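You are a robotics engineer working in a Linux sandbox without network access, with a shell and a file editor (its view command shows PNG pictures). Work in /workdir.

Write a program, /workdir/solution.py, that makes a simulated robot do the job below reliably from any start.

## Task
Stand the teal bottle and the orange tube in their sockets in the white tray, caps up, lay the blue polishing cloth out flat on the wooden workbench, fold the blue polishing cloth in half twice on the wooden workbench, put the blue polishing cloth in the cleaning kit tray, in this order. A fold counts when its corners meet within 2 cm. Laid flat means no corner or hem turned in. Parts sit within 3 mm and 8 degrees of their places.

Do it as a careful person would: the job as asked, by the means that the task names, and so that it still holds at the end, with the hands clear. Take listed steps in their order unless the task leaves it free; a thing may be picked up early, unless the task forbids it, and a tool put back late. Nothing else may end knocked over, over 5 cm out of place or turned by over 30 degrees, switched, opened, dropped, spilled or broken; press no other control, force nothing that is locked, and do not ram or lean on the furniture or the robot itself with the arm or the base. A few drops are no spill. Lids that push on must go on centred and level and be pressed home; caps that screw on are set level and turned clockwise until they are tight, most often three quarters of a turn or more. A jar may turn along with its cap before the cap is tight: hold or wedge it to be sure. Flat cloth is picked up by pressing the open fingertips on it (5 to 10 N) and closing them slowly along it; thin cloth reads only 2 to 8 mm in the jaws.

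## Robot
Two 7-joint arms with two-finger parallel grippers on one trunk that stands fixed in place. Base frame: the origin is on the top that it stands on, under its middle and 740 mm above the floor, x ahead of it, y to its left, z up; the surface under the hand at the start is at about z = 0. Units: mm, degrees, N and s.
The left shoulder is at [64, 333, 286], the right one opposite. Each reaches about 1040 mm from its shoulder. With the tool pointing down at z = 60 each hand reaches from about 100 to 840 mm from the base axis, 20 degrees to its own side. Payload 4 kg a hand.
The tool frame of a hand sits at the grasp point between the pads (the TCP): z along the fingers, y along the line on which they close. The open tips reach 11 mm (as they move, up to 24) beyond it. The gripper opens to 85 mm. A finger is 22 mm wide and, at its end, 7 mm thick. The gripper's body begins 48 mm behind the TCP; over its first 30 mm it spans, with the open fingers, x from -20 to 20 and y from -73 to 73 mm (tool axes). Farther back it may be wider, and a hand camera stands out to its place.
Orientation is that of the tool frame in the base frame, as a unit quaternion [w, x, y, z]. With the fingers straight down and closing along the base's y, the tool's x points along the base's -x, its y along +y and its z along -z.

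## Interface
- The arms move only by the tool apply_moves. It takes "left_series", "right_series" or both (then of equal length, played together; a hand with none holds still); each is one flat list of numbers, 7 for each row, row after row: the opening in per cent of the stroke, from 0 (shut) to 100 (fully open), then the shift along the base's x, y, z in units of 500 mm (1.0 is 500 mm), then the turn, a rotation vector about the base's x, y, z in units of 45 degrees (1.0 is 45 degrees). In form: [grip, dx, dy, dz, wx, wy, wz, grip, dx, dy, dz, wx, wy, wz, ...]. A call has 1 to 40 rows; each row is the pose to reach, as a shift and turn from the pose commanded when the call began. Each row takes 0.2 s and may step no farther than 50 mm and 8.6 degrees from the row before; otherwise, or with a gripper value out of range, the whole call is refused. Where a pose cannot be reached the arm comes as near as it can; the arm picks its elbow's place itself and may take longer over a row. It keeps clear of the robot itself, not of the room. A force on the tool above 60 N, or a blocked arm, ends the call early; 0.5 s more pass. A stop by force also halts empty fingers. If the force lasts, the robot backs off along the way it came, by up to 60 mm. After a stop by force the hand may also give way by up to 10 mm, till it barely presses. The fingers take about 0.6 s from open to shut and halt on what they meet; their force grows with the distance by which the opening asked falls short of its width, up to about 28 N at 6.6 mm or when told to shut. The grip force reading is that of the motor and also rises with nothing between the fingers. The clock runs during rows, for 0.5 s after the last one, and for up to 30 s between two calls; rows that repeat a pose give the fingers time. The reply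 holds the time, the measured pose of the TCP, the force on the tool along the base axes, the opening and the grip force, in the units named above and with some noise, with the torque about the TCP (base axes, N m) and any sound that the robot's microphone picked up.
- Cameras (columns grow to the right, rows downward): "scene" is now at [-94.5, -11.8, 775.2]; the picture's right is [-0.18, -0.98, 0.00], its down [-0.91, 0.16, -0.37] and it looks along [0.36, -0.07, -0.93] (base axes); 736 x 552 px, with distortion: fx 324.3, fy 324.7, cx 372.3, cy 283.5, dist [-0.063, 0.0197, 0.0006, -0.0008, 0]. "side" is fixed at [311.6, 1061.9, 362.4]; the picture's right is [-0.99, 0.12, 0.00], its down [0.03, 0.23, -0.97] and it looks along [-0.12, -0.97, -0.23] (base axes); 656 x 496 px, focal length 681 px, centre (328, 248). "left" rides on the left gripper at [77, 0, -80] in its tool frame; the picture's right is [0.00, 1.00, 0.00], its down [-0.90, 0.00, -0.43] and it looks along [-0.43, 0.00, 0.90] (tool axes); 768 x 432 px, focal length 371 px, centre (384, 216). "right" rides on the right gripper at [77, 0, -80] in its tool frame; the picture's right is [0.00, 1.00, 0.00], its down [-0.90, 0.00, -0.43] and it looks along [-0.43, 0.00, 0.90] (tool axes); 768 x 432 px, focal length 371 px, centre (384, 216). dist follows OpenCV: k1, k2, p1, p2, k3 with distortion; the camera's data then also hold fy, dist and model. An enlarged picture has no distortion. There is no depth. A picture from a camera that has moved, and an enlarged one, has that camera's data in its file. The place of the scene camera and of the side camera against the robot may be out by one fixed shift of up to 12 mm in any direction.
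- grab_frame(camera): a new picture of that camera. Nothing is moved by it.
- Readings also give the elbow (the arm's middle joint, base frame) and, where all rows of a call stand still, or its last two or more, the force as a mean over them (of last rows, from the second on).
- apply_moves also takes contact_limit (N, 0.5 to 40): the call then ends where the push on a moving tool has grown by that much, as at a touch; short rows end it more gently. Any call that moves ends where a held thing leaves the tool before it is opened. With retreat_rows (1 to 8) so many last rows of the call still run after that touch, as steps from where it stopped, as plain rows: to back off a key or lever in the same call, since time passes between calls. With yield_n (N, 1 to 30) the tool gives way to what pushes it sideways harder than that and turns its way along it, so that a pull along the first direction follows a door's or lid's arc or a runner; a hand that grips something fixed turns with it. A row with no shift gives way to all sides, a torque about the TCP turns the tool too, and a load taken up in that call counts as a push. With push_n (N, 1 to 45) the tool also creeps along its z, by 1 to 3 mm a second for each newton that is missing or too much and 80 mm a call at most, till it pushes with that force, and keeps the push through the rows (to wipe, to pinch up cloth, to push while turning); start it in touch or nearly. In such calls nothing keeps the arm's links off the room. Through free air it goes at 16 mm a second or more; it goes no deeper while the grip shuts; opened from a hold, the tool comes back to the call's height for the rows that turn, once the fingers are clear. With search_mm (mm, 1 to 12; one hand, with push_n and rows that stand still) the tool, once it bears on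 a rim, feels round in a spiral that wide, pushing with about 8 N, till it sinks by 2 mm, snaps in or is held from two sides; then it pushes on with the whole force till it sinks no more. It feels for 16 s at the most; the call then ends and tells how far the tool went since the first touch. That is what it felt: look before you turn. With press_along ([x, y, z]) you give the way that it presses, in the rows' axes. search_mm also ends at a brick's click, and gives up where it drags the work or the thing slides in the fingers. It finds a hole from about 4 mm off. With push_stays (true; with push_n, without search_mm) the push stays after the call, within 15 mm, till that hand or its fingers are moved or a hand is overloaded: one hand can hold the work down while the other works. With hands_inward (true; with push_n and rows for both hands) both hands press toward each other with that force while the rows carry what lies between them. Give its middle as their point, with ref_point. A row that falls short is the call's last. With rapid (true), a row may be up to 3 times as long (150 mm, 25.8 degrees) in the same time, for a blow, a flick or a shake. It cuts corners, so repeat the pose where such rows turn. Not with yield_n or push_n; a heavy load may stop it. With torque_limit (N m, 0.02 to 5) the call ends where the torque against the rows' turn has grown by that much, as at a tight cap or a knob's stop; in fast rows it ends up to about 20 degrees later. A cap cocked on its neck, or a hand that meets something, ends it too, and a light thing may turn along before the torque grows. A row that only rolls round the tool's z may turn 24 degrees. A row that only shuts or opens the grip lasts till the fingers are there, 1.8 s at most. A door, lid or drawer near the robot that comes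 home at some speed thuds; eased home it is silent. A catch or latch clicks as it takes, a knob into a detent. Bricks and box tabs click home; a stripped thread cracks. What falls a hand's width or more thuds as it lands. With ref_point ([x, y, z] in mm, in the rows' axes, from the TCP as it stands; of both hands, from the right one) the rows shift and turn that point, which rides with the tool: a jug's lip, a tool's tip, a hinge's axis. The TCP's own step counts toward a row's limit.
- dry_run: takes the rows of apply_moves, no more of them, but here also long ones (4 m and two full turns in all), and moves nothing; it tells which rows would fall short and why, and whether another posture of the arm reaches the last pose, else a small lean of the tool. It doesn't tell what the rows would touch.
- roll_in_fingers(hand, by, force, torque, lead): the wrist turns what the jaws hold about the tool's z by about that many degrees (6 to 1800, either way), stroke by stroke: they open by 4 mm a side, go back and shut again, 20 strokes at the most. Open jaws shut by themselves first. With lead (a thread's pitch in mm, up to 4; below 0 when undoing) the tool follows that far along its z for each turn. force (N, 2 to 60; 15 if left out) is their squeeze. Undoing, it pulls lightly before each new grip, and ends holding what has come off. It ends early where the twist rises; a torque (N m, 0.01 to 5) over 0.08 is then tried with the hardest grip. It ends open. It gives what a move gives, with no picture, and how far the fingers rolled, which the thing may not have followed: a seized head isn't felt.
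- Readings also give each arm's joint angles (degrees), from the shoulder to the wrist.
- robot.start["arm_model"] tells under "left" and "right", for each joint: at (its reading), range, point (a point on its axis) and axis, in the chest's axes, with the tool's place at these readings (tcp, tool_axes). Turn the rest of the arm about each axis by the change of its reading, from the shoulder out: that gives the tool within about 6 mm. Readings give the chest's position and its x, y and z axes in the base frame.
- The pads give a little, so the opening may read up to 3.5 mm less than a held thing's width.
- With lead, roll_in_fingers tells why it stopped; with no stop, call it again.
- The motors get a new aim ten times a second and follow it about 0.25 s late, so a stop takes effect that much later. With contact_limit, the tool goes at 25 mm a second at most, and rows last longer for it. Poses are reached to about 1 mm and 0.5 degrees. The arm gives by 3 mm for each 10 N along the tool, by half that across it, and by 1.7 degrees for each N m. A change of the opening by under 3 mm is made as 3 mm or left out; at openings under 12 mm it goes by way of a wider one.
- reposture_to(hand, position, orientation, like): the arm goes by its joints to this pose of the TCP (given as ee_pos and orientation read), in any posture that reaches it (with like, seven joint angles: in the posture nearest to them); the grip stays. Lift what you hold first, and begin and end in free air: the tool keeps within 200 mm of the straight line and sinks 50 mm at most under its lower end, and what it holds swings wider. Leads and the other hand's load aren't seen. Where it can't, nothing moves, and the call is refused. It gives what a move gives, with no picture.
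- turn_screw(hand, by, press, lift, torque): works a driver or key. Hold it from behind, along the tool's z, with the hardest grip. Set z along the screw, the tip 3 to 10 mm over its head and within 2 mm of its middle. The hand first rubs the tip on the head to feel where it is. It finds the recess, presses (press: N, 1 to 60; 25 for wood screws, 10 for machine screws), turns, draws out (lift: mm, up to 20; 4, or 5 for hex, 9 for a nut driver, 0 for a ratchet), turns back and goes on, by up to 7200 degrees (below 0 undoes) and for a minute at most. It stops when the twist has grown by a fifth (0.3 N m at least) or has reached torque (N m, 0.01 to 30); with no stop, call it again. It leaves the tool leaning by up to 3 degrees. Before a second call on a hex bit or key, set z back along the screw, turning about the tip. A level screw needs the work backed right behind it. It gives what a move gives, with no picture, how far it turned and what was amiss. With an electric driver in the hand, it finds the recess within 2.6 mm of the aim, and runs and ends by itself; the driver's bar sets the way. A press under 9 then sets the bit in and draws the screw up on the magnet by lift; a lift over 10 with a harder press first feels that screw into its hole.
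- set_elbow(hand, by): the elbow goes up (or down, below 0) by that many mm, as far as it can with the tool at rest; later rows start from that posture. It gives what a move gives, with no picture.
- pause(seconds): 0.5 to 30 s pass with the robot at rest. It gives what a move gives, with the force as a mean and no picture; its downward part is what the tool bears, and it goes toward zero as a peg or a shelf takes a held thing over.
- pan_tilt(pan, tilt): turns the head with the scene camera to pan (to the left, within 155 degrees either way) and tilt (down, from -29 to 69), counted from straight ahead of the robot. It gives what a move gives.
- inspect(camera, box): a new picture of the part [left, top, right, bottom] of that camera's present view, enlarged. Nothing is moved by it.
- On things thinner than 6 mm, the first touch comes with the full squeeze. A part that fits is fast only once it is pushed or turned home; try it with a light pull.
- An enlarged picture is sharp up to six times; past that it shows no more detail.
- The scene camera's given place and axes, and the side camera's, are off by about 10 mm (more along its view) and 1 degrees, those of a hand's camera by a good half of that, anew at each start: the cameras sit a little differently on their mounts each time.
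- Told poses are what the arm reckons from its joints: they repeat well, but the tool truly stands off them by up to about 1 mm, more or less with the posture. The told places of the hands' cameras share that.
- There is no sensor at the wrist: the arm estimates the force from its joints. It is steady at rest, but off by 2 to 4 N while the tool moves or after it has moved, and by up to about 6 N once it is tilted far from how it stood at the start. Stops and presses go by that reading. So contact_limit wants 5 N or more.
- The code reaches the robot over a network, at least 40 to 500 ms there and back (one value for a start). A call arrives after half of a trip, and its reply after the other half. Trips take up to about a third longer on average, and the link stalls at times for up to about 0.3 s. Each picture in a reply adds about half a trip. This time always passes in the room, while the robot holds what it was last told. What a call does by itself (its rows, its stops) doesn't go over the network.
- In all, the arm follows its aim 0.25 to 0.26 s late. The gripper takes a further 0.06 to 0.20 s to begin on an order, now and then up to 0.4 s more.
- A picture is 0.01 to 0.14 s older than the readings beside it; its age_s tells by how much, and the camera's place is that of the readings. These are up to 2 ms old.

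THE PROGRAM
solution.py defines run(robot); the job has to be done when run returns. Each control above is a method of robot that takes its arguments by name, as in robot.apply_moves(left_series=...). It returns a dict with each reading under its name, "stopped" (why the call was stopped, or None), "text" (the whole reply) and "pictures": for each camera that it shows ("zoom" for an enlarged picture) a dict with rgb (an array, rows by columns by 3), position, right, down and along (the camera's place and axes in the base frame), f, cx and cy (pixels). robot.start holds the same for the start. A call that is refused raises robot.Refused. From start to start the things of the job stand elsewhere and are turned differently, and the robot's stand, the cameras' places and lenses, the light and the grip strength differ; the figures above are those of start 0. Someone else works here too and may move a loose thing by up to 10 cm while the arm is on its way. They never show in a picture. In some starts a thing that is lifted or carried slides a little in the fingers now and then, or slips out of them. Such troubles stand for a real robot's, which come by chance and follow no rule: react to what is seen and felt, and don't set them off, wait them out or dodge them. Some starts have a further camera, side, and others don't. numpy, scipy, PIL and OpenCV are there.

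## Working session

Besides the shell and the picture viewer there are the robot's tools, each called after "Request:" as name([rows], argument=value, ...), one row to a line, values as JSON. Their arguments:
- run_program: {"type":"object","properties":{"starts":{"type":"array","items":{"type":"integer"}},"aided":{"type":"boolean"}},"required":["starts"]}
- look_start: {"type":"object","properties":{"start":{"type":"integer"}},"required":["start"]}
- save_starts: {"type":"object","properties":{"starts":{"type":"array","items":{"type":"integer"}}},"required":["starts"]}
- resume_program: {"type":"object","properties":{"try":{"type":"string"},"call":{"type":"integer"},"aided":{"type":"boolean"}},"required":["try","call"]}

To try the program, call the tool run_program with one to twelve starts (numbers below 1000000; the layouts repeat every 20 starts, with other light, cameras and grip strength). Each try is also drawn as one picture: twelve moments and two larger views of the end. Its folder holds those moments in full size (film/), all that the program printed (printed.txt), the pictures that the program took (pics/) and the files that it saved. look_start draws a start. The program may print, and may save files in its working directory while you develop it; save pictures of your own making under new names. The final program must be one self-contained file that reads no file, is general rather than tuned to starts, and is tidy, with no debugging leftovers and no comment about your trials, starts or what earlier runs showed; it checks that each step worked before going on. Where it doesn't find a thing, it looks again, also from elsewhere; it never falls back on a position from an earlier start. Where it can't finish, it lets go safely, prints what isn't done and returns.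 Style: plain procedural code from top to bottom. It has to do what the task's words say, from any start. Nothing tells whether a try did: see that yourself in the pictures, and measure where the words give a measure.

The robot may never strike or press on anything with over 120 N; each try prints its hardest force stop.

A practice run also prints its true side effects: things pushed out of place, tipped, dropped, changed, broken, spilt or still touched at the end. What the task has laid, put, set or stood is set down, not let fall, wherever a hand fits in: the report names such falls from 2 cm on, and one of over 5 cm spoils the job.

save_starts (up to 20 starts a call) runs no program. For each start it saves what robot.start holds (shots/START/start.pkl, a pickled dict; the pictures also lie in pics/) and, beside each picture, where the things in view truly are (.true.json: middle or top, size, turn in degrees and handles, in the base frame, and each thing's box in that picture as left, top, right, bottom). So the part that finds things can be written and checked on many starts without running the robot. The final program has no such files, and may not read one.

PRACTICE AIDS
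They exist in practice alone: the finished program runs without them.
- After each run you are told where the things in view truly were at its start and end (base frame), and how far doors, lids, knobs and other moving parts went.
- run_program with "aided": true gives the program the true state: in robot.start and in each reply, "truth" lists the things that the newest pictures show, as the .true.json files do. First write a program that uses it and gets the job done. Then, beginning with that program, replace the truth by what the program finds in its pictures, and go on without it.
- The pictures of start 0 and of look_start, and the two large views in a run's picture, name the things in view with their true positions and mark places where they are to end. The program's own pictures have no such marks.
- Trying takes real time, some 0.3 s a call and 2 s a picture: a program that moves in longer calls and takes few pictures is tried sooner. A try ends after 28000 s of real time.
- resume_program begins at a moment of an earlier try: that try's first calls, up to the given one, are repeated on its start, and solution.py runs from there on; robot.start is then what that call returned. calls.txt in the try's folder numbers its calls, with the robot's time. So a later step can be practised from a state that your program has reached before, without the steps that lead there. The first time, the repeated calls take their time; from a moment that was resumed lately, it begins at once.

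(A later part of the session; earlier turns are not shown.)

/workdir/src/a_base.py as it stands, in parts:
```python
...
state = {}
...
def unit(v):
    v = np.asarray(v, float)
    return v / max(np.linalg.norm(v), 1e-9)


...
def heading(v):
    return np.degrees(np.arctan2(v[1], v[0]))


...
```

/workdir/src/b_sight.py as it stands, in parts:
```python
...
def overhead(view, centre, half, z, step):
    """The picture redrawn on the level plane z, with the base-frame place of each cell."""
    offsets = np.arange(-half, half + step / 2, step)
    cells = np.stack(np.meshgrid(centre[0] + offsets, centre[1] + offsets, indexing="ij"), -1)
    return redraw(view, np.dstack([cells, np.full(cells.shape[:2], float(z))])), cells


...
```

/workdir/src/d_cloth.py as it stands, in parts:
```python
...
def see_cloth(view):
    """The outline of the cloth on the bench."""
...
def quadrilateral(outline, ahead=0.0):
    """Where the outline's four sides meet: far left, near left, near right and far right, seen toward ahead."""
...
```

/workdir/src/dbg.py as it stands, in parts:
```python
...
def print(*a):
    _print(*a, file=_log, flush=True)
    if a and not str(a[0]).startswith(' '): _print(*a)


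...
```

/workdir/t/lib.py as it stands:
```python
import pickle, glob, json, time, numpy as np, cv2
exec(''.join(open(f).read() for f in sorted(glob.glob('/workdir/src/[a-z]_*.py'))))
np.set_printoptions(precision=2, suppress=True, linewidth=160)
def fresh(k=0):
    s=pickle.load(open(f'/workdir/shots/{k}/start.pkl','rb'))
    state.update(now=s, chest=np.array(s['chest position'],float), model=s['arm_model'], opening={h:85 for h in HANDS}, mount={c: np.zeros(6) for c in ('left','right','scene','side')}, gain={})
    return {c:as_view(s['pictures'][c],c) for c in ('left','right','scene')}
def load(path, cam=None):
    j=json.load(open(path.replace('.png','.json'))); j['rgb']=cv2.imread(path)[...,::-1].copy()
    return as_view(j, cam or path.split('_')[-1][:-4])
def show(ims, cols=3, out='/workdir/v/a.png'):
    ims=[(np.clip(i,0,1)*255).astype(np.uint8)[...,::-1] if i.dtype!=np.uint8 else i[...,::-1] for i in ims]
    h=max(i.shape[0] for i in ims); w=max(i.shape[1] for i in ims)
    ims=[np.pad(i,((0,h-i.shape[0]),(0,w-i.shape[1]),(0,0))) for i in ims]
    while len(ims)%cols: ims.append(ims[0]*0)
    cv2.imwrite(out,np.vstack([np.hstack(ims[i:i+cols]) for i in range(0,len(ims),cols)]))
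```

View /workdir/v/a.png

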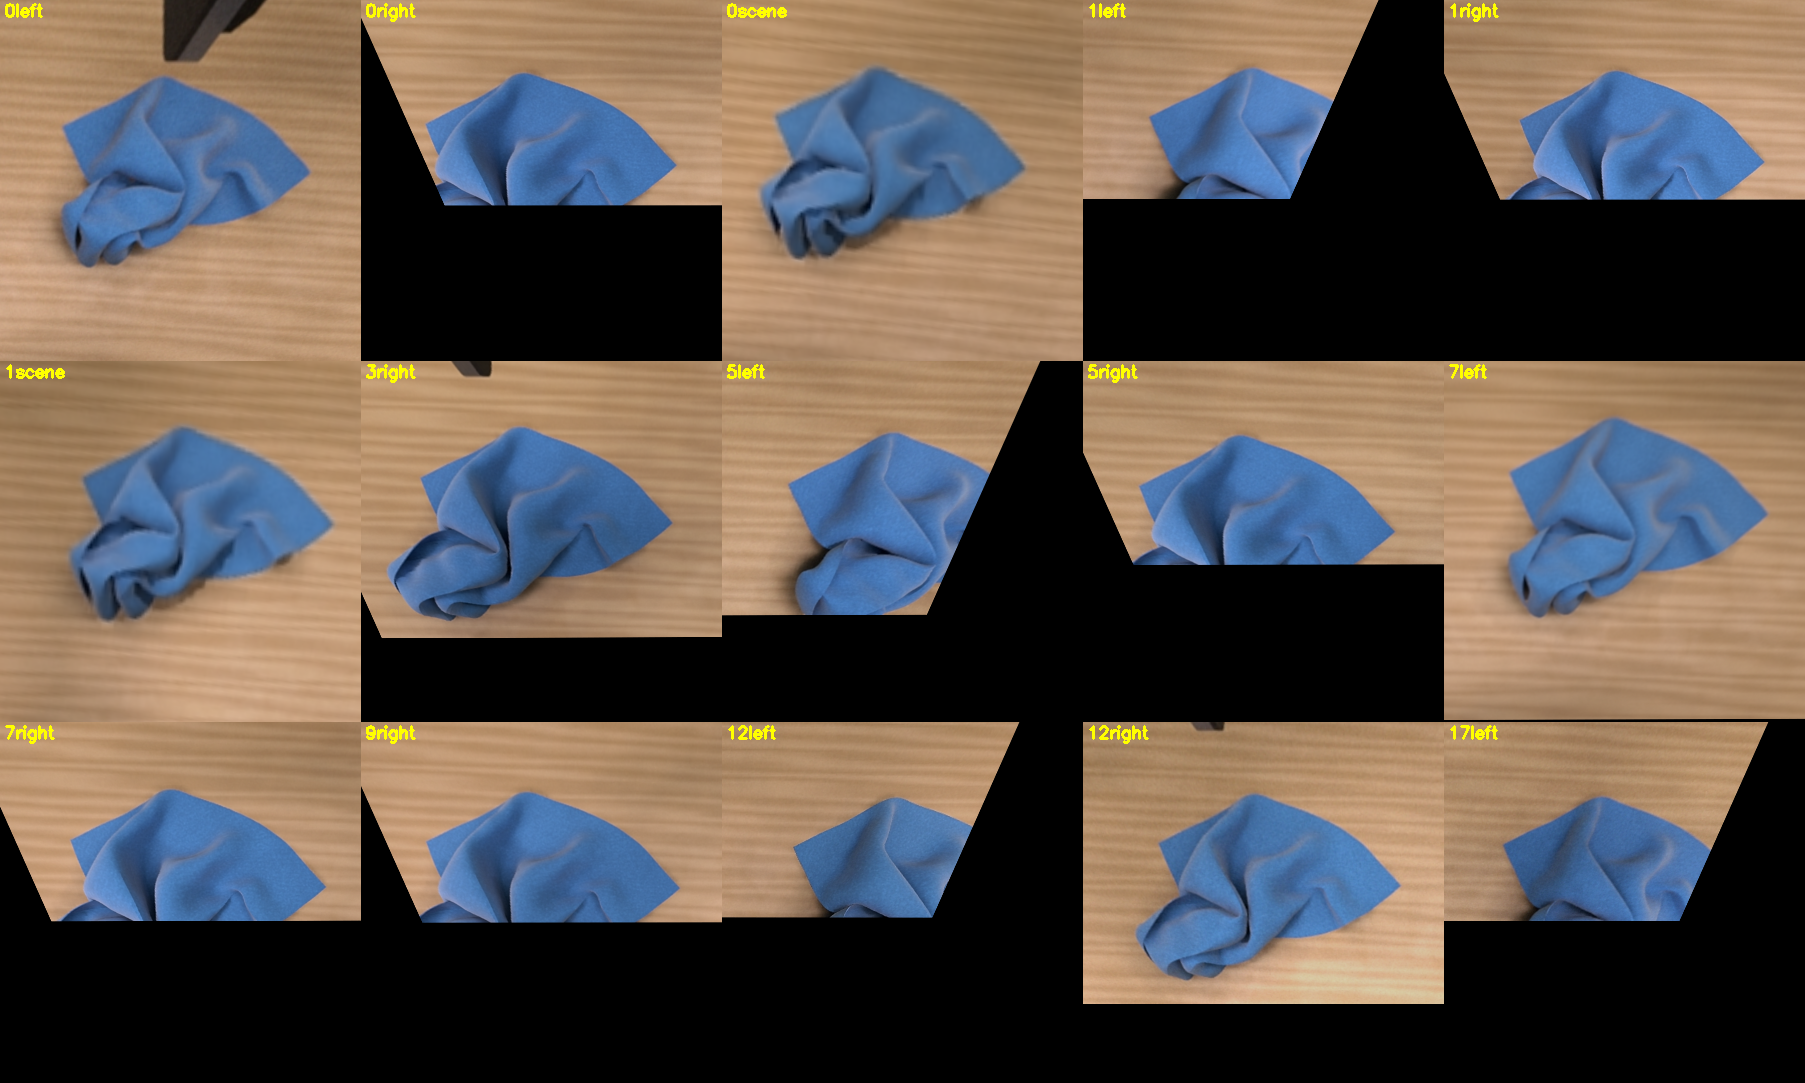

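```bash
cd /workdir && cat > t/v2.py <<'EOF'
exec(open('/workdir/t/lib.py').read())
def fit_line(points):
    middle = points.mean(0)
    _, spread, axes = np.linalg.svd(points - middle, full_matrices=False)
    return middle, axes[0], spread[1] / np.sqrt(len(points))
def meeting(a, b):
    return a[0] + a[1] * np.linalg.lstsq(np.c_[a[1], -b[1]], b[0] - a[0], rcond=None)[0][0]
def free_corners(outline):
    found = []
    for i, point in enumerate(outline):
        edges = [fit_line(outline[(i + way * np.arange(3, 28)) % len(outline)]) for way in (1, -1)]
        a, b = (edge[1] * np.sign(edge[1] @ (edge[0] - point)) for edge in edges)
        if abs(a @ b) < 0.5:
            tip, inward = meeting(*edges), unit(a + b)
            flaw = edges[0][2] + edges[1][2] + 4 * abs(a @ b) + np.linalg.norm(tip - point) / 3
            if cv2.pointPolygonTest(outline.astype(np.float32), tuple(tip + 15 * inward), False) > 0:
                found.append((flaw, tip, heading(inward)))
    corners = []
    for corner in sorted(found, key=lambda corner: corner[0]):
        if all(np.linalg.norm(corner[1] - other[1]) > 40 for other in corners):
            corners.append(corner)
    return corners
for k,c in ((0,'left'),(7,'left'),(3,'right'),(12,'right'),(13,'right'),(14,'right'),(16,'right'),(17,'right'),(19,'right'),(0,'scene'),(1,'scene'),(2,'scene'),(5,'scene')):
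    V=fresh(k); t=time.time(); C=free_corners(see_cloth(V[c]))
    print(k,c,[(round(f,1),*np.round(p).astype(int).tolist(),round(b)) for f,p,b in C[:5]],round(time.time()-t,2))
for d in sorted(glob.glob('runs/033_*'))[:6]:
    fresh(0); state['gain']={}; F=sorted(glob.glob(d+'/pics/*_right.png')); load(F[0]); C=free_corners(see_cloth(load(F[1])))
    print(d,[(round(f,1),*np.round(p).astype(int).tolist(),round(b)) for f,p,b in C[:5]])
EOF
python3 t/v2.py
```

```text
0 left [(np.float64(1.1), 424, 178, -110), (np.float64(1.9), 378, -71, 86), (np.float64(3.6), 342, 180, -112), (np.float64(4.1), 282, 155, -13)] 0.16
7 left [(np.float64(1.4), 439, 175, -108), (np.float64(2.0), 398, -84, 87), (np.float64(3.6), 353, 176, -111), (np.float64(5.8), 298, 116, 15)] 0.09
3 right [(np.float64(1.0), 433, 231, -110), (np.float64(1.4), 388, -21, 86), (np.float64(2.4), 341, 267, -98)] 0.09
12 right [(np.float64(1.1), 387, -78, 86), (np.float64(1.2), 429, 164, -110), (np.float64(2.5), 341, 190, -99)] 0.08
13 right [(np.float64(1.0), 423, 170, -110), (np.float64(1.4), 380, -80, 86), (np.float64(2.4), 331, 198, -99)] 0.1
14 right [(np.float64(1.1), 430, 181, -110), (np.float64(1.4), 386, -69, 86), (np.float64(2.6), 339, 212, -98)] 0.12
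16 right [(np.float64(1.2), 429, 169, -110), (np.float64(1.5), 385, -78, 86), (np.float64(2.5), 339, 196, -99)] 0.12
17 right [(np.float64(1.2), 341, -125, 86), (np.float64(1.2), 384, 123, -110), (np.float64(2.3), 290, 159, -98)] 0.09
19 right [(np.float64(1.0), 429, 179, -110), (np.float64(1.3), 384, -77, 86), (np.float64(2.4), 336, 214, -99)] 0.08
0 scene [(np.float64(1.6), 434, 187, -111), (np.float64(2.2), 382, -64, 84), (np.float64(2.8), 361, 202, -109), (np.float64(4.2), 293, 169, -22)] 0.09
1 scene [(np.float64(1.5), 433, 158, -111), (np.float64(2.2), 387, -94, 85), (np.float64(3.0), 359, 171, -109), (np.float64(3.8), 291, 136, -16)] 0.1
2 scene [(np.float64(1.8), 420, 178, -110), (np.float64(2.0), 376, -77, 85), (np.float64(2.8), 344, 193, -106), (np.float64(3.9), 279, 155, -17)] 0.11
5 scene [(np.float64(1.6), 448, 191, -110), (np.float64(2.2), 398, -63, 85), (np.float64(3.0), 374, 204, -110), (np.float64(4.2), 305, 169, -20)] 0.1
runs/033_start0 [(np.float64(0.9), 294, 182, -49), (np.float64(1.2), 283, -105, 40), (np.float64(1.8), 566, 167, -124), (np.float64(4.4), 572, -108, 152)]
runs/033_start1 [(np.float64(0.9), 294, 178, -49), (np.float64(1.3), 284, -104, 39), (np.float64(1.5), 563, 165, -129), (np.float64(3.5), 562, -119, 127)]
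runs/033_start10 [(np.float64(1.1), 286, -110, 40), (np.float64(1.1), 301, 182, -51), (np.float64(1.7), 576, 162, -126), (np.float64(3.2), 580, -113, 155)]
runs/033_start11 [(np.float64(1.0), 288, 184, -51), (np.float64(1.1), 271, -108, 40), (np.float64(1.3), 562, 164, -125), (np.float64(2.8), 564, -112, 149)]
runs/033_start12 [(np.float64(1.1), 293, 172, -50), (np.float64(1.2), 284, -108, 42), (np.float64(4.4), 565, -108, 150), (np.float64(6.7), 550, 158, -117)]
runs/033_start2 [(np.float64(1.2), 273, -114, 38), (np.float64(1.2), 280, 176, -50), (np.float64(1.8), 555, 162, -125), (np.float64(3.8), 562, -119, 145)]
```

```bash
cd /workdir && grep -h -E "left the tool|force|blocked|stopped" runs/03[0-3]_*/log.txt | cut -c1-260 | sort | uniq | head -20; cp -r src src_old; cat > t/v3.py <<'EOF'
exec(open('/workdir/t/lib.py').read())
for d in sorted(glob.glob('runs/033_*'))+sorted(glob.glob('runs/031_*'))[:6]:
    fresh(0); state['gain']={}; F=sorted(glob.glob(d+'/pics/*_right.png')); load(F[0]); out=[]
    for f in F[1:]:
        v=load(f)
        if v['position'][2]<400: continue
        o=see_cloth(v); Q=quadrilateral(o)
        out.append('%s m%s'%(np.round(np.linalg.norm(Q-np.roll(Q,1,0),axis=1)).astype(int), np.round([np.linalg.norm(o-c,axis=1).min() for c in Q]).astype(int)))
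    rgb,cells=overhead(load(F[1]),(700,0),150,0,2); h,s,val=np.moveaxis(cv2.cvtColor(rgb,cv2.COLOR_RGB2HSV),-1,0)
    wood=((h>15)&(h<50)&(s>.2)&(s<.65)).mean(1)
    print(d[5:],*out,'edge',cells[np.nonzero(wood>.5)[0][-1],0,0])
EOF
python3 t/v3.py
```

```text
  t122 r p[402 -42 106] g8.0 F[ 0  1 -2] el440 stopped in row 4 (right hand): the held thing left the tool; the commanded pose is now the measured one
  t82 r p[424 118  28] g1.9 F[-26 -33   9] el420 l p[335 139  26] g1.9 F[27 32 12] el602 stopped in row 1 (left hand): the arm was blocked (hand on the other arm); the commanded pose is now the measured one the left forearm leant on something, up to 391 N
  t90 r p[438 126  28] g2.0 F[1 2 2] el407 l p[368 154  27] g4.8 F[ 0 -2  3] el606 stopped in row 1 (left hand): the arm was blocked (hand on the other arm); the commanded pose is now the measured one the left forearm leant on something, up to 336 N
  t92 r p[441 122  27] g2.8 F[ 0 -2  3] el405 l p[364 155  25] g1.7 F[-2  2 19] el607 stopped in row 1 (left hand): the force on the tool passed its limit at 113 N (the readings are from after the stop) (hand on the other arm); the commanded pose is now the me
033_start0 [287 289 286 288] m[10  2  1 15] [303 134 290 135] m[ 8  4  3 12] [165 132 145 142] m[ 5  0  1 13] edge 750.0
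033_start1 [284 284 281 287] m[11  2  3 12] [294 131 285 133] m[ 4  3  4 10] edge 738.0
033_start10 [289 291 288 292] m[10  2  2 15] [304 133 289 135] m[ 5  2  4 13] [160 143 144 133] m[3 4 3 5] edge 756.0
033_start11 [289 290 288 293] m[10  3  3 17] [303 132 291 133] m[ 3  1  2 11] edge 742.0
033_start12 [278 278 277 283] m[ 8  3  3 15] [292 124 278 133] m[ 2  3  3 12] [169 157 157 122] m[26  2 16  9] edge 734.0
033_start2 [289 291 288 290] m[10  2  3 14] [304 133 290 137] m[ 3  0  3 10] [168 146 154 157] m[ 4  3  3 26] edge 738.0
033_start4 [290 290 286 292] m[ 8  2  2 18] [301 131 290 136] m[ 2  1  4 11] edge 748.0
033_start5 [292 295 290 296] m[ 9  3  3 15] [307 136 294 138] m[ 5  1  3 13] edge 758.0
033_start6 [278 279 275 280] m[ 9  1  3 16] [291 126 278 128] m[3 0 4 9] [165 146 154 123] m[9 4 7 1] edge 732.0
033_start7 [292 296 294 297] m[11  2  2 17] [304 134 297 136] m[ 4  1  2 11] [156 140 147 141] m[4 3 5 6] edge 736.0
033_start8 [282 286 283 283] m[10  4  3 12] [297 134 286 128] m[10  2  2  7] [155 132 144 127] m[5 1 1 5] edge 744.0
033_start9 [289 292 289 291] m[ 8  4  2 16] [302 135 292 135] m[ 4  2  3 11] [165 150 150 132] m[ 5  3  5 12] edge 746.0
031_start0 [288 289 286 288] m[ 9  3  2 16] [303 131 288 131] m[ 4  0  2 13] [156 140 157 138] m[1 9 6 7] edge 750.0
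031_start1 [284 284 281 286] m[10  2  3 12] [295 131 284 131] m[4 1 3 9] [166 147 147 124] m[3 9 0 6] edge 738.0
031_start10 [289 290 287 291] m[ 9  1  2 15] [305 132 292 132] m[ 4  1  2 11] [152 144 155 149] m[5 7 5 7] edge 756.0
031_start11 [288 290 287 291] m[10  2  3 15] [304 128 289 136] m[ 3  2  3 12] [163 134 161 140] m[4 1 4 7] edge 742.0
031_start12 [277 280 275 280] m[10  3  2 15] [291 124 279 133] m[ 4  1  3 12] [151 136 143 132] m[ 2  2  1 10] edge 734.0
031_start2 [288 291 289 291] m[10  3  2 14] [303 132 291 136] m[3 1 3 9] [148 139 146 153] m[5 4 5 5] edge 738.0
```

```bash
cd /workdir && cat > t/v4.py <<'EOF'
exec(open('/workdir/t/lib.py').read())
ims=[]
for d in sorted(glob.glob('runs/033_*'))[:6]:
    fresh(0); state['gain']={}; F=sorted(glob.glob(d+'/pics/*_right.png')); load(F[0]); v=load(F[1]); Q=quadrilateral(see_cloth(v))
    for c in (Q[0],Q[3]): ims.append(overhead(v,c+[-20,-20*np.sign(c[1])],55,2,.35)[0][::-1,::-1]**1.3*1.3)
show(ims,6)
EOF
python3 t/v4.py
```

```text
(no output)
```

View /workdir/v/a.png

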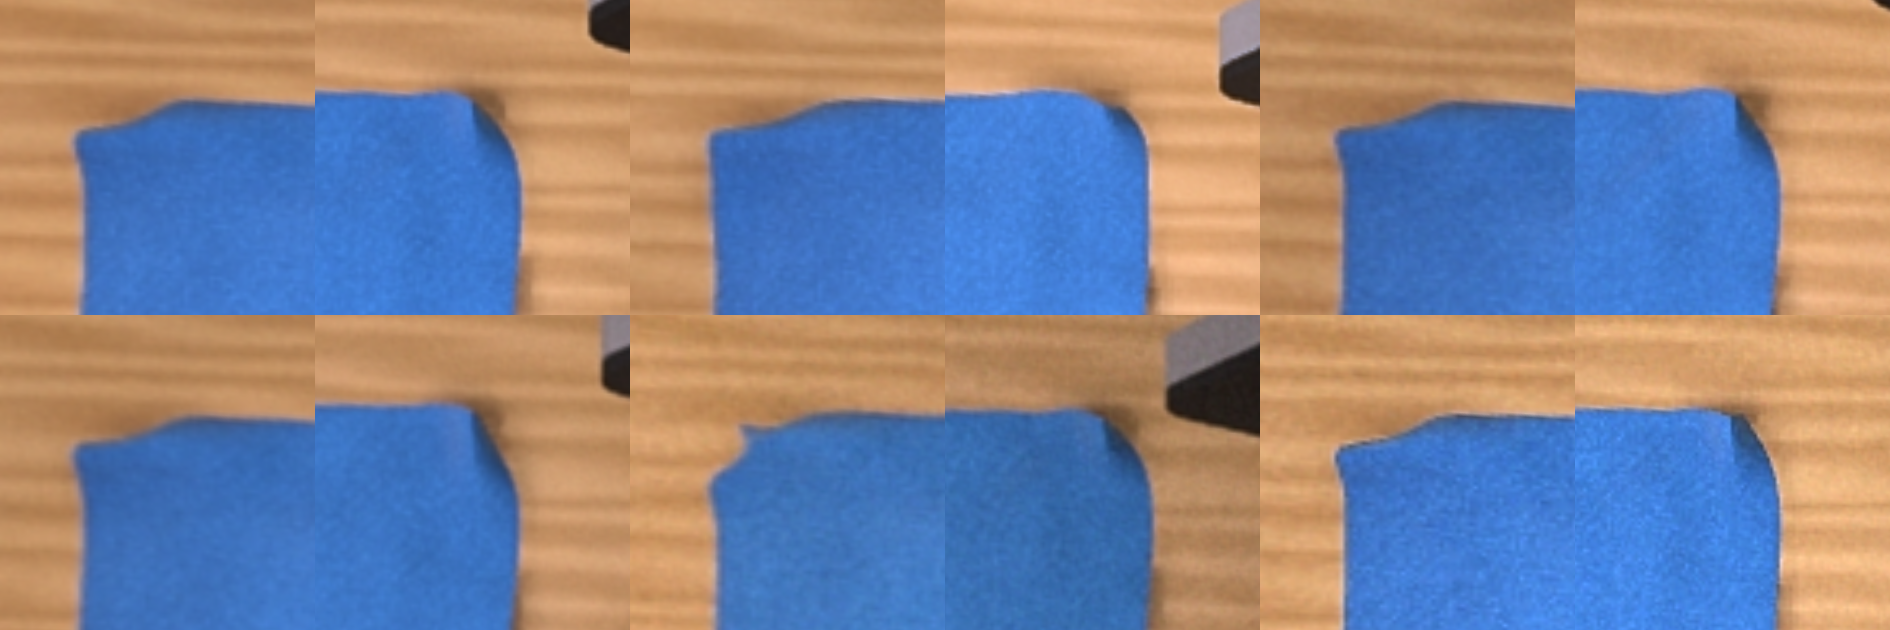

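```bash
cd /workdir && grep -h "spread(" t/s[2-8].py | grep -v def; for r in 015 016 017 018 023; do for d in $(ls -d runs/${r}_* | sort -V); do echo "$d $(head -1 $d/printed.txt | cut -c1-70) | $(grep -h TRUTH $d/log.txt | awk '{for(i=1;i<=NF;i++) if($i=="open" && $(i+1)>0.8){print; exit}}' | cut -c9-)"; done; done
```

```text
        spread(*v[0])
        spread(*SPREAD[k])
        spread(*v[0])
        spread(7, 54, 24)
        spread(7, 54, 24)
        spread(7, 54, 24, v[0])
        spread(7, 54, 24, 25, yc=20 if i < 9 else 70)
runs/015_start0 VARIANT (35, 50, 6, 5, 0, 0, 'rev') | 
runs/015_start1 VARIANT (35, 50, 6, 9, 0, 15, 'rev') | 
runs/015_start2 VARIANT (35, 50, 6, 18, 0, 15, 'air') | 
runs/015_start3 VARIANT (45, 50, 6, 9, 0, 20, 'rev') | 
runs/015_start4 VARIANT (25, 44, 8, 8, 0, 0, 'rev') | 
runs/015_start5 VARIANT (25, 44, 8, 16, 0, 15, 'rev') | 
runs/015_start6 VARIANT (15, 50, 6, 9, 0, 0, 'air') | 
runs/015_start7 VARIANT (15, 50, 6, 18, 0, 15, 'rev') | 
runs/015_start8 VARIANT (15, 50, 8, 9, 25, 0, 'air') | 
runs/015_start9 VARIANT (30, 40, 10, 9, 0, 15, 'rev') | 
runs/015_start10 VARIANT (35, 50, 8, 9, -15, 0, 'rev') | 
runs/015_start11 VARIANT (20, 36, 10, 8, 0, 10, 'rev') | 
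runs/016_start0 VARIANT ((15, 50), (13, 40, 15, -1), (0, 0, 60, 8, 25), (20, 56, 8, 0, | [[281, 179, 4], [273, -111, 6], [539, -122, 3], [553, 155, 1]] open 0.96 top 16.0
runs/016_start1 VARIANT ((10, 50), (13, 40, 30, 1), (1, 14, 50, 8, 25), (25, 70, 8, 0, | [[339, 179, 1], [269, -100, 7], [555, -123, 1], [551, 155, 2]] open 0.91 top 19.0
runs/016_start2 VARIANT ((5, 50), (13, 32, 15, 1), (0, 20, 70, 10, 25), (38, 60, 8, 0, | [[276, 185, 2], [266, -103, 6], [554, -114, 1], [551, 157, 1]] open 0.95 top 13.0
runs/016_start4 VARIANT ((10, 56), (20, 40, 15, -1), (1, 14, 64, 8, 25), (15, 50, 8, 2 | [[283, 181, 2], [271, -106, 6], [548, -115, 10], [549, 149, 1]] open 0.94 top 13.0
runs/016_start5 VARIANT ((12, 46), (8, 40, 25, 1), (0, 0, 50, 10, 35), (12, 50, 8, 0,  | 
runs/016_start6 VARIANT ((5, 56), (13, 48, 30, 1), (1, 20, 40, 10, 15), (30, 80, 8, 0, | [[273, 173, 2], [271, -116, 7], [551, -120, 1], [550, 156, 1]] open 0.97 top 12.0
runs/016_start7 VARIANT ((12, 50), (13, 32, 15, -1), (1, 8, 50, 6, 30), (20, 56, 6, 20 | [[280, 178, 3], [270, -112, 7], [556, -122, 1], [550, 153, 2]] open 0.97 top 15.0
runs/016_start8 VARIANT ((8, 50), (20, 32, 15, 1), (0, 30, 60, 6, 15), (45, 76, 10, 0, | [[281, 180, 1], [272, -108, 6], [552, -119, 1], [559, 155, 1]] open 0.97 top 12.0
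runs/017_start0 SPREAD (8, 50) | [[274, 178, 2], [267, -111, 7], [551, -118, 1], [551, 157, 1]] open 0.96 top 12.0
runs/017_start1 SPREAD (5, 50) | [[272, 181, 4], [268, -108, 7], [539, -121, 1], [552, 157, 1]] open 0.95 top 13.0
runs/017_start2 SPREAD (2, 50) | 
runs/017_start4 SPREAD (8, 54) | [[280, 190, 5], [266, -100, 6], [541, -104, 1], [550, 154, 2]] open 0.94 top 15.0
runs/017_start5 SPREAD (10, 52) | [[286, 187, 1], [271, -102, 7], [550, -118, 3], [560, 156, 1]] open 0.96 top 13.0
runs/017_start6 SPREAD (5, 54) | [[273, 170, 1], [269, -118, 7], [556, -123, 1], [554, 155, 1]] open 0.97 top 11.0
runs/017_start7 SPREAD (2, 54) | [[262, 168, 2], [268, -118, 7], [554, -115, 1], [548, 151, 1]] open 0.95 top 12.0
runs/017_start8 SPREAD (8, 50) | [[280, 178, 1], [272, -112, 6], [553, -121, 1], [553, 155, 1]] open 0.96 top 14.0
runs/018_start0 V ((7, 54, 6), (32, 9), (40, 10), (34, 50, 10)) | [[273, 174, 2], [271, -116, 7], [553, -123, 1], [551, 155, 2]] open 0.96 top 13.0
runs/018_start1 V ((7, 54, 16), (40, 9), (40, 10), (34, 50, 10)) | [[282, 181, 2], [272, -108, 6], [557, -124, 1], [560, 156, 2]] open 0.97 top 15.0
runs/018_start2 V ((7, 54, 26), (32, 9), (50, 10), (34, 50, 10)) | [[280, 174, 3], [278, -115, 6], [562, -123, 1], [561, 156, 1]] open 0.97 top 12.0
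runs/018_start4 V ((7, 54, 6), (40, 9), (50, 10), (34, 50, 10)) | [[278, 178, 3], [271, -111, 7], [557, -123, 1], [549, 155, 1]] open 0.96 top 13.0
runs/018_start5 V ((7, 54, 16), (32, 9), (40, 10), (40, 62, 10)) | [[277, 173, 2], [274, -115, 6], [555, -122, 1], [557, 156, 1]] open 0.96 top 12.0
runs/018_start6 V ((7, 54, 26), (40, 9), (40, 10), (40, 62, 10)) | [[281, 176, 3], [276, -113, 7], [559, -124, 1], [560, 156, 1]] open 0.97 top 13.0
runs/018_start7 V ((7, 54, 6), (32, 9), (50, 10), (40, 62, 10)) | [[278, 179, 2], [272, -109, 7], [553, -120, 1], [548, 155, 2]] open 0.96 top 14.0
runs/018_start8 V ((7, 54, 16), (40, 9), (50, 10), (40, 62, 10)) | [[283, 190, 2], [269, -99, 6], [550, -124, 1], [557, 157, 1]] open 0.96 top 15.0
runs/018_start9 V ((7, 54, 26), (32, 9), (40, 10), (30, 44, 10)) | [[276, 171, 3], [275, -117, 6], [563, -124, 1], [556, 158, 1]] open 0.97 top 11.0
runs/018_start10 V ((7, 54, 6), (40, 9), (40, 10), (30, 44, 10)) | [[281, 184, 2], [267, -105, 7], [550, -123, 1], [553, 155, 2]] open 0.96 top 15.0
runs/018_start11 V ((7, 54, 16), (32, 9), (50, 10), (30, 44, 10)) | [[306, 177, 1], [273, -110, 6], [558, -121, 1], [560, 156, 2]] open 0.96 top 17.0
runs/018_start12 V ((7, 54, 26), (40, 9), (50, 10), (30, 44, 10)) | [[283, 189, 1], [270, -101, 6], [550, -118, 6], [558, 158, 1]] open 0.95 top 16.0
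runs/023_start0 V (45, (72, 10, 20), ('A', 72, 33)) | [[289, 182, 4], [280, -109, 2], [565, -120, 1], [571, 156, 1]] open 0.95 top 16.0
runs/023_start1 V (45, (72, 10, 20), ('B', 68, 32)) | [[296, 193, 3], [279, -95, 6], [564, -118, 1], [572, 157, 1]] open 0.95 top 14.0
runs/023_start2 V (25, (72, 10, 20), ('C', 66, 10)) | [[292, 188, 1], [278, -101, 7], [563, -114, 1], [569, 157, 1]] open 0.96 top 14.0
runs/023_start4 V (45, (72, 10, 32), ('E', 80, 54)) | [[289, 183, 3], [281, -107, 4], [565, -120, 1], [566, 158, 1]] open 0.95 top 16.0
runs/023_start5 V (45, (72, 10, 32), ('A', 72, 33)) | [[289, 187, 1], [280, -101, 6], [562, -120, 1], [570, 158, 1]] open 0.95 top 15.0
runs/023_start6 V (25, (72, 10, 32), ('B', 68, 32)) | [[293, 185, 3], [281, -103, 7], [568, -112, 1], [571, 157, 1]] open 0.96 top 14.0
runs/023_start7 V (45, (72, 16, 20), ('C', 66, 10)) | [[291, 188, 3], [281, -100, 6], [562, -121, 1], [568, 157, 1]] open 0.95 top 15.0
runs/023_start8 V (45, (72, 16, 20), ('E', 80, 54)) | [[294, 190, 4], [283, -99, 6], [562, -121, 1], [570, 154, 1]] open 0.94 top 16.0
runs/023_start9 V (25, (72, 16, 20), ('A', 72, 33)) | [[292, 189, 4], [277, -101, 7], [562, -114, 1], [569, 157, 1]] open 0.96 top 14.0
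runs/023_start10 V (45, (72, 16, 32), ('B', 68, 32)) | [[292, 189, 3], [282, -102, 5], [563, -120, 1], [569, 157, 1]] open 0.94 top 14.0
runs/023_start11 V (45, (72, 16, 32), ('C', 66, 10)) | [[293, 187, 3], [282, -102, 6], [564, -121, 1], [570, 157, 1]] open 0.95 top 15.0
runs/023_start12 V (25, (72, 16, 32), ('E', 80, 54)) | [[290, 184, 1], [281, -106, 6], [565, -112, 1], [567, 157, 1]] open 0.96 top 14.0grep: runs/015_start0/log.txt: No such file or directory
grep: runs/015_start1/log.txt: No such file or directory
grep: runs/015_start2/log.txt: No such file or directory
grep: runs/015_start3/log.txt: No such file or directory
grep: runs/015_start4/log.txt: No such file or directory
grep: runs/015_start5/log.txt: No such file or directory
grep: runs/015_start6/log.txt: No such file or directory
grep: runs/015_start7/log.txt: No such file or directory
grep: runs/015_start8/log.txt: No such file or directory
grep: runs/015_start9/log.txt: No such file or directory
grep: runs/015_start10/log.txt: No such file or directory
grep: runs/015_start11/log.txt: No such file or directory
```

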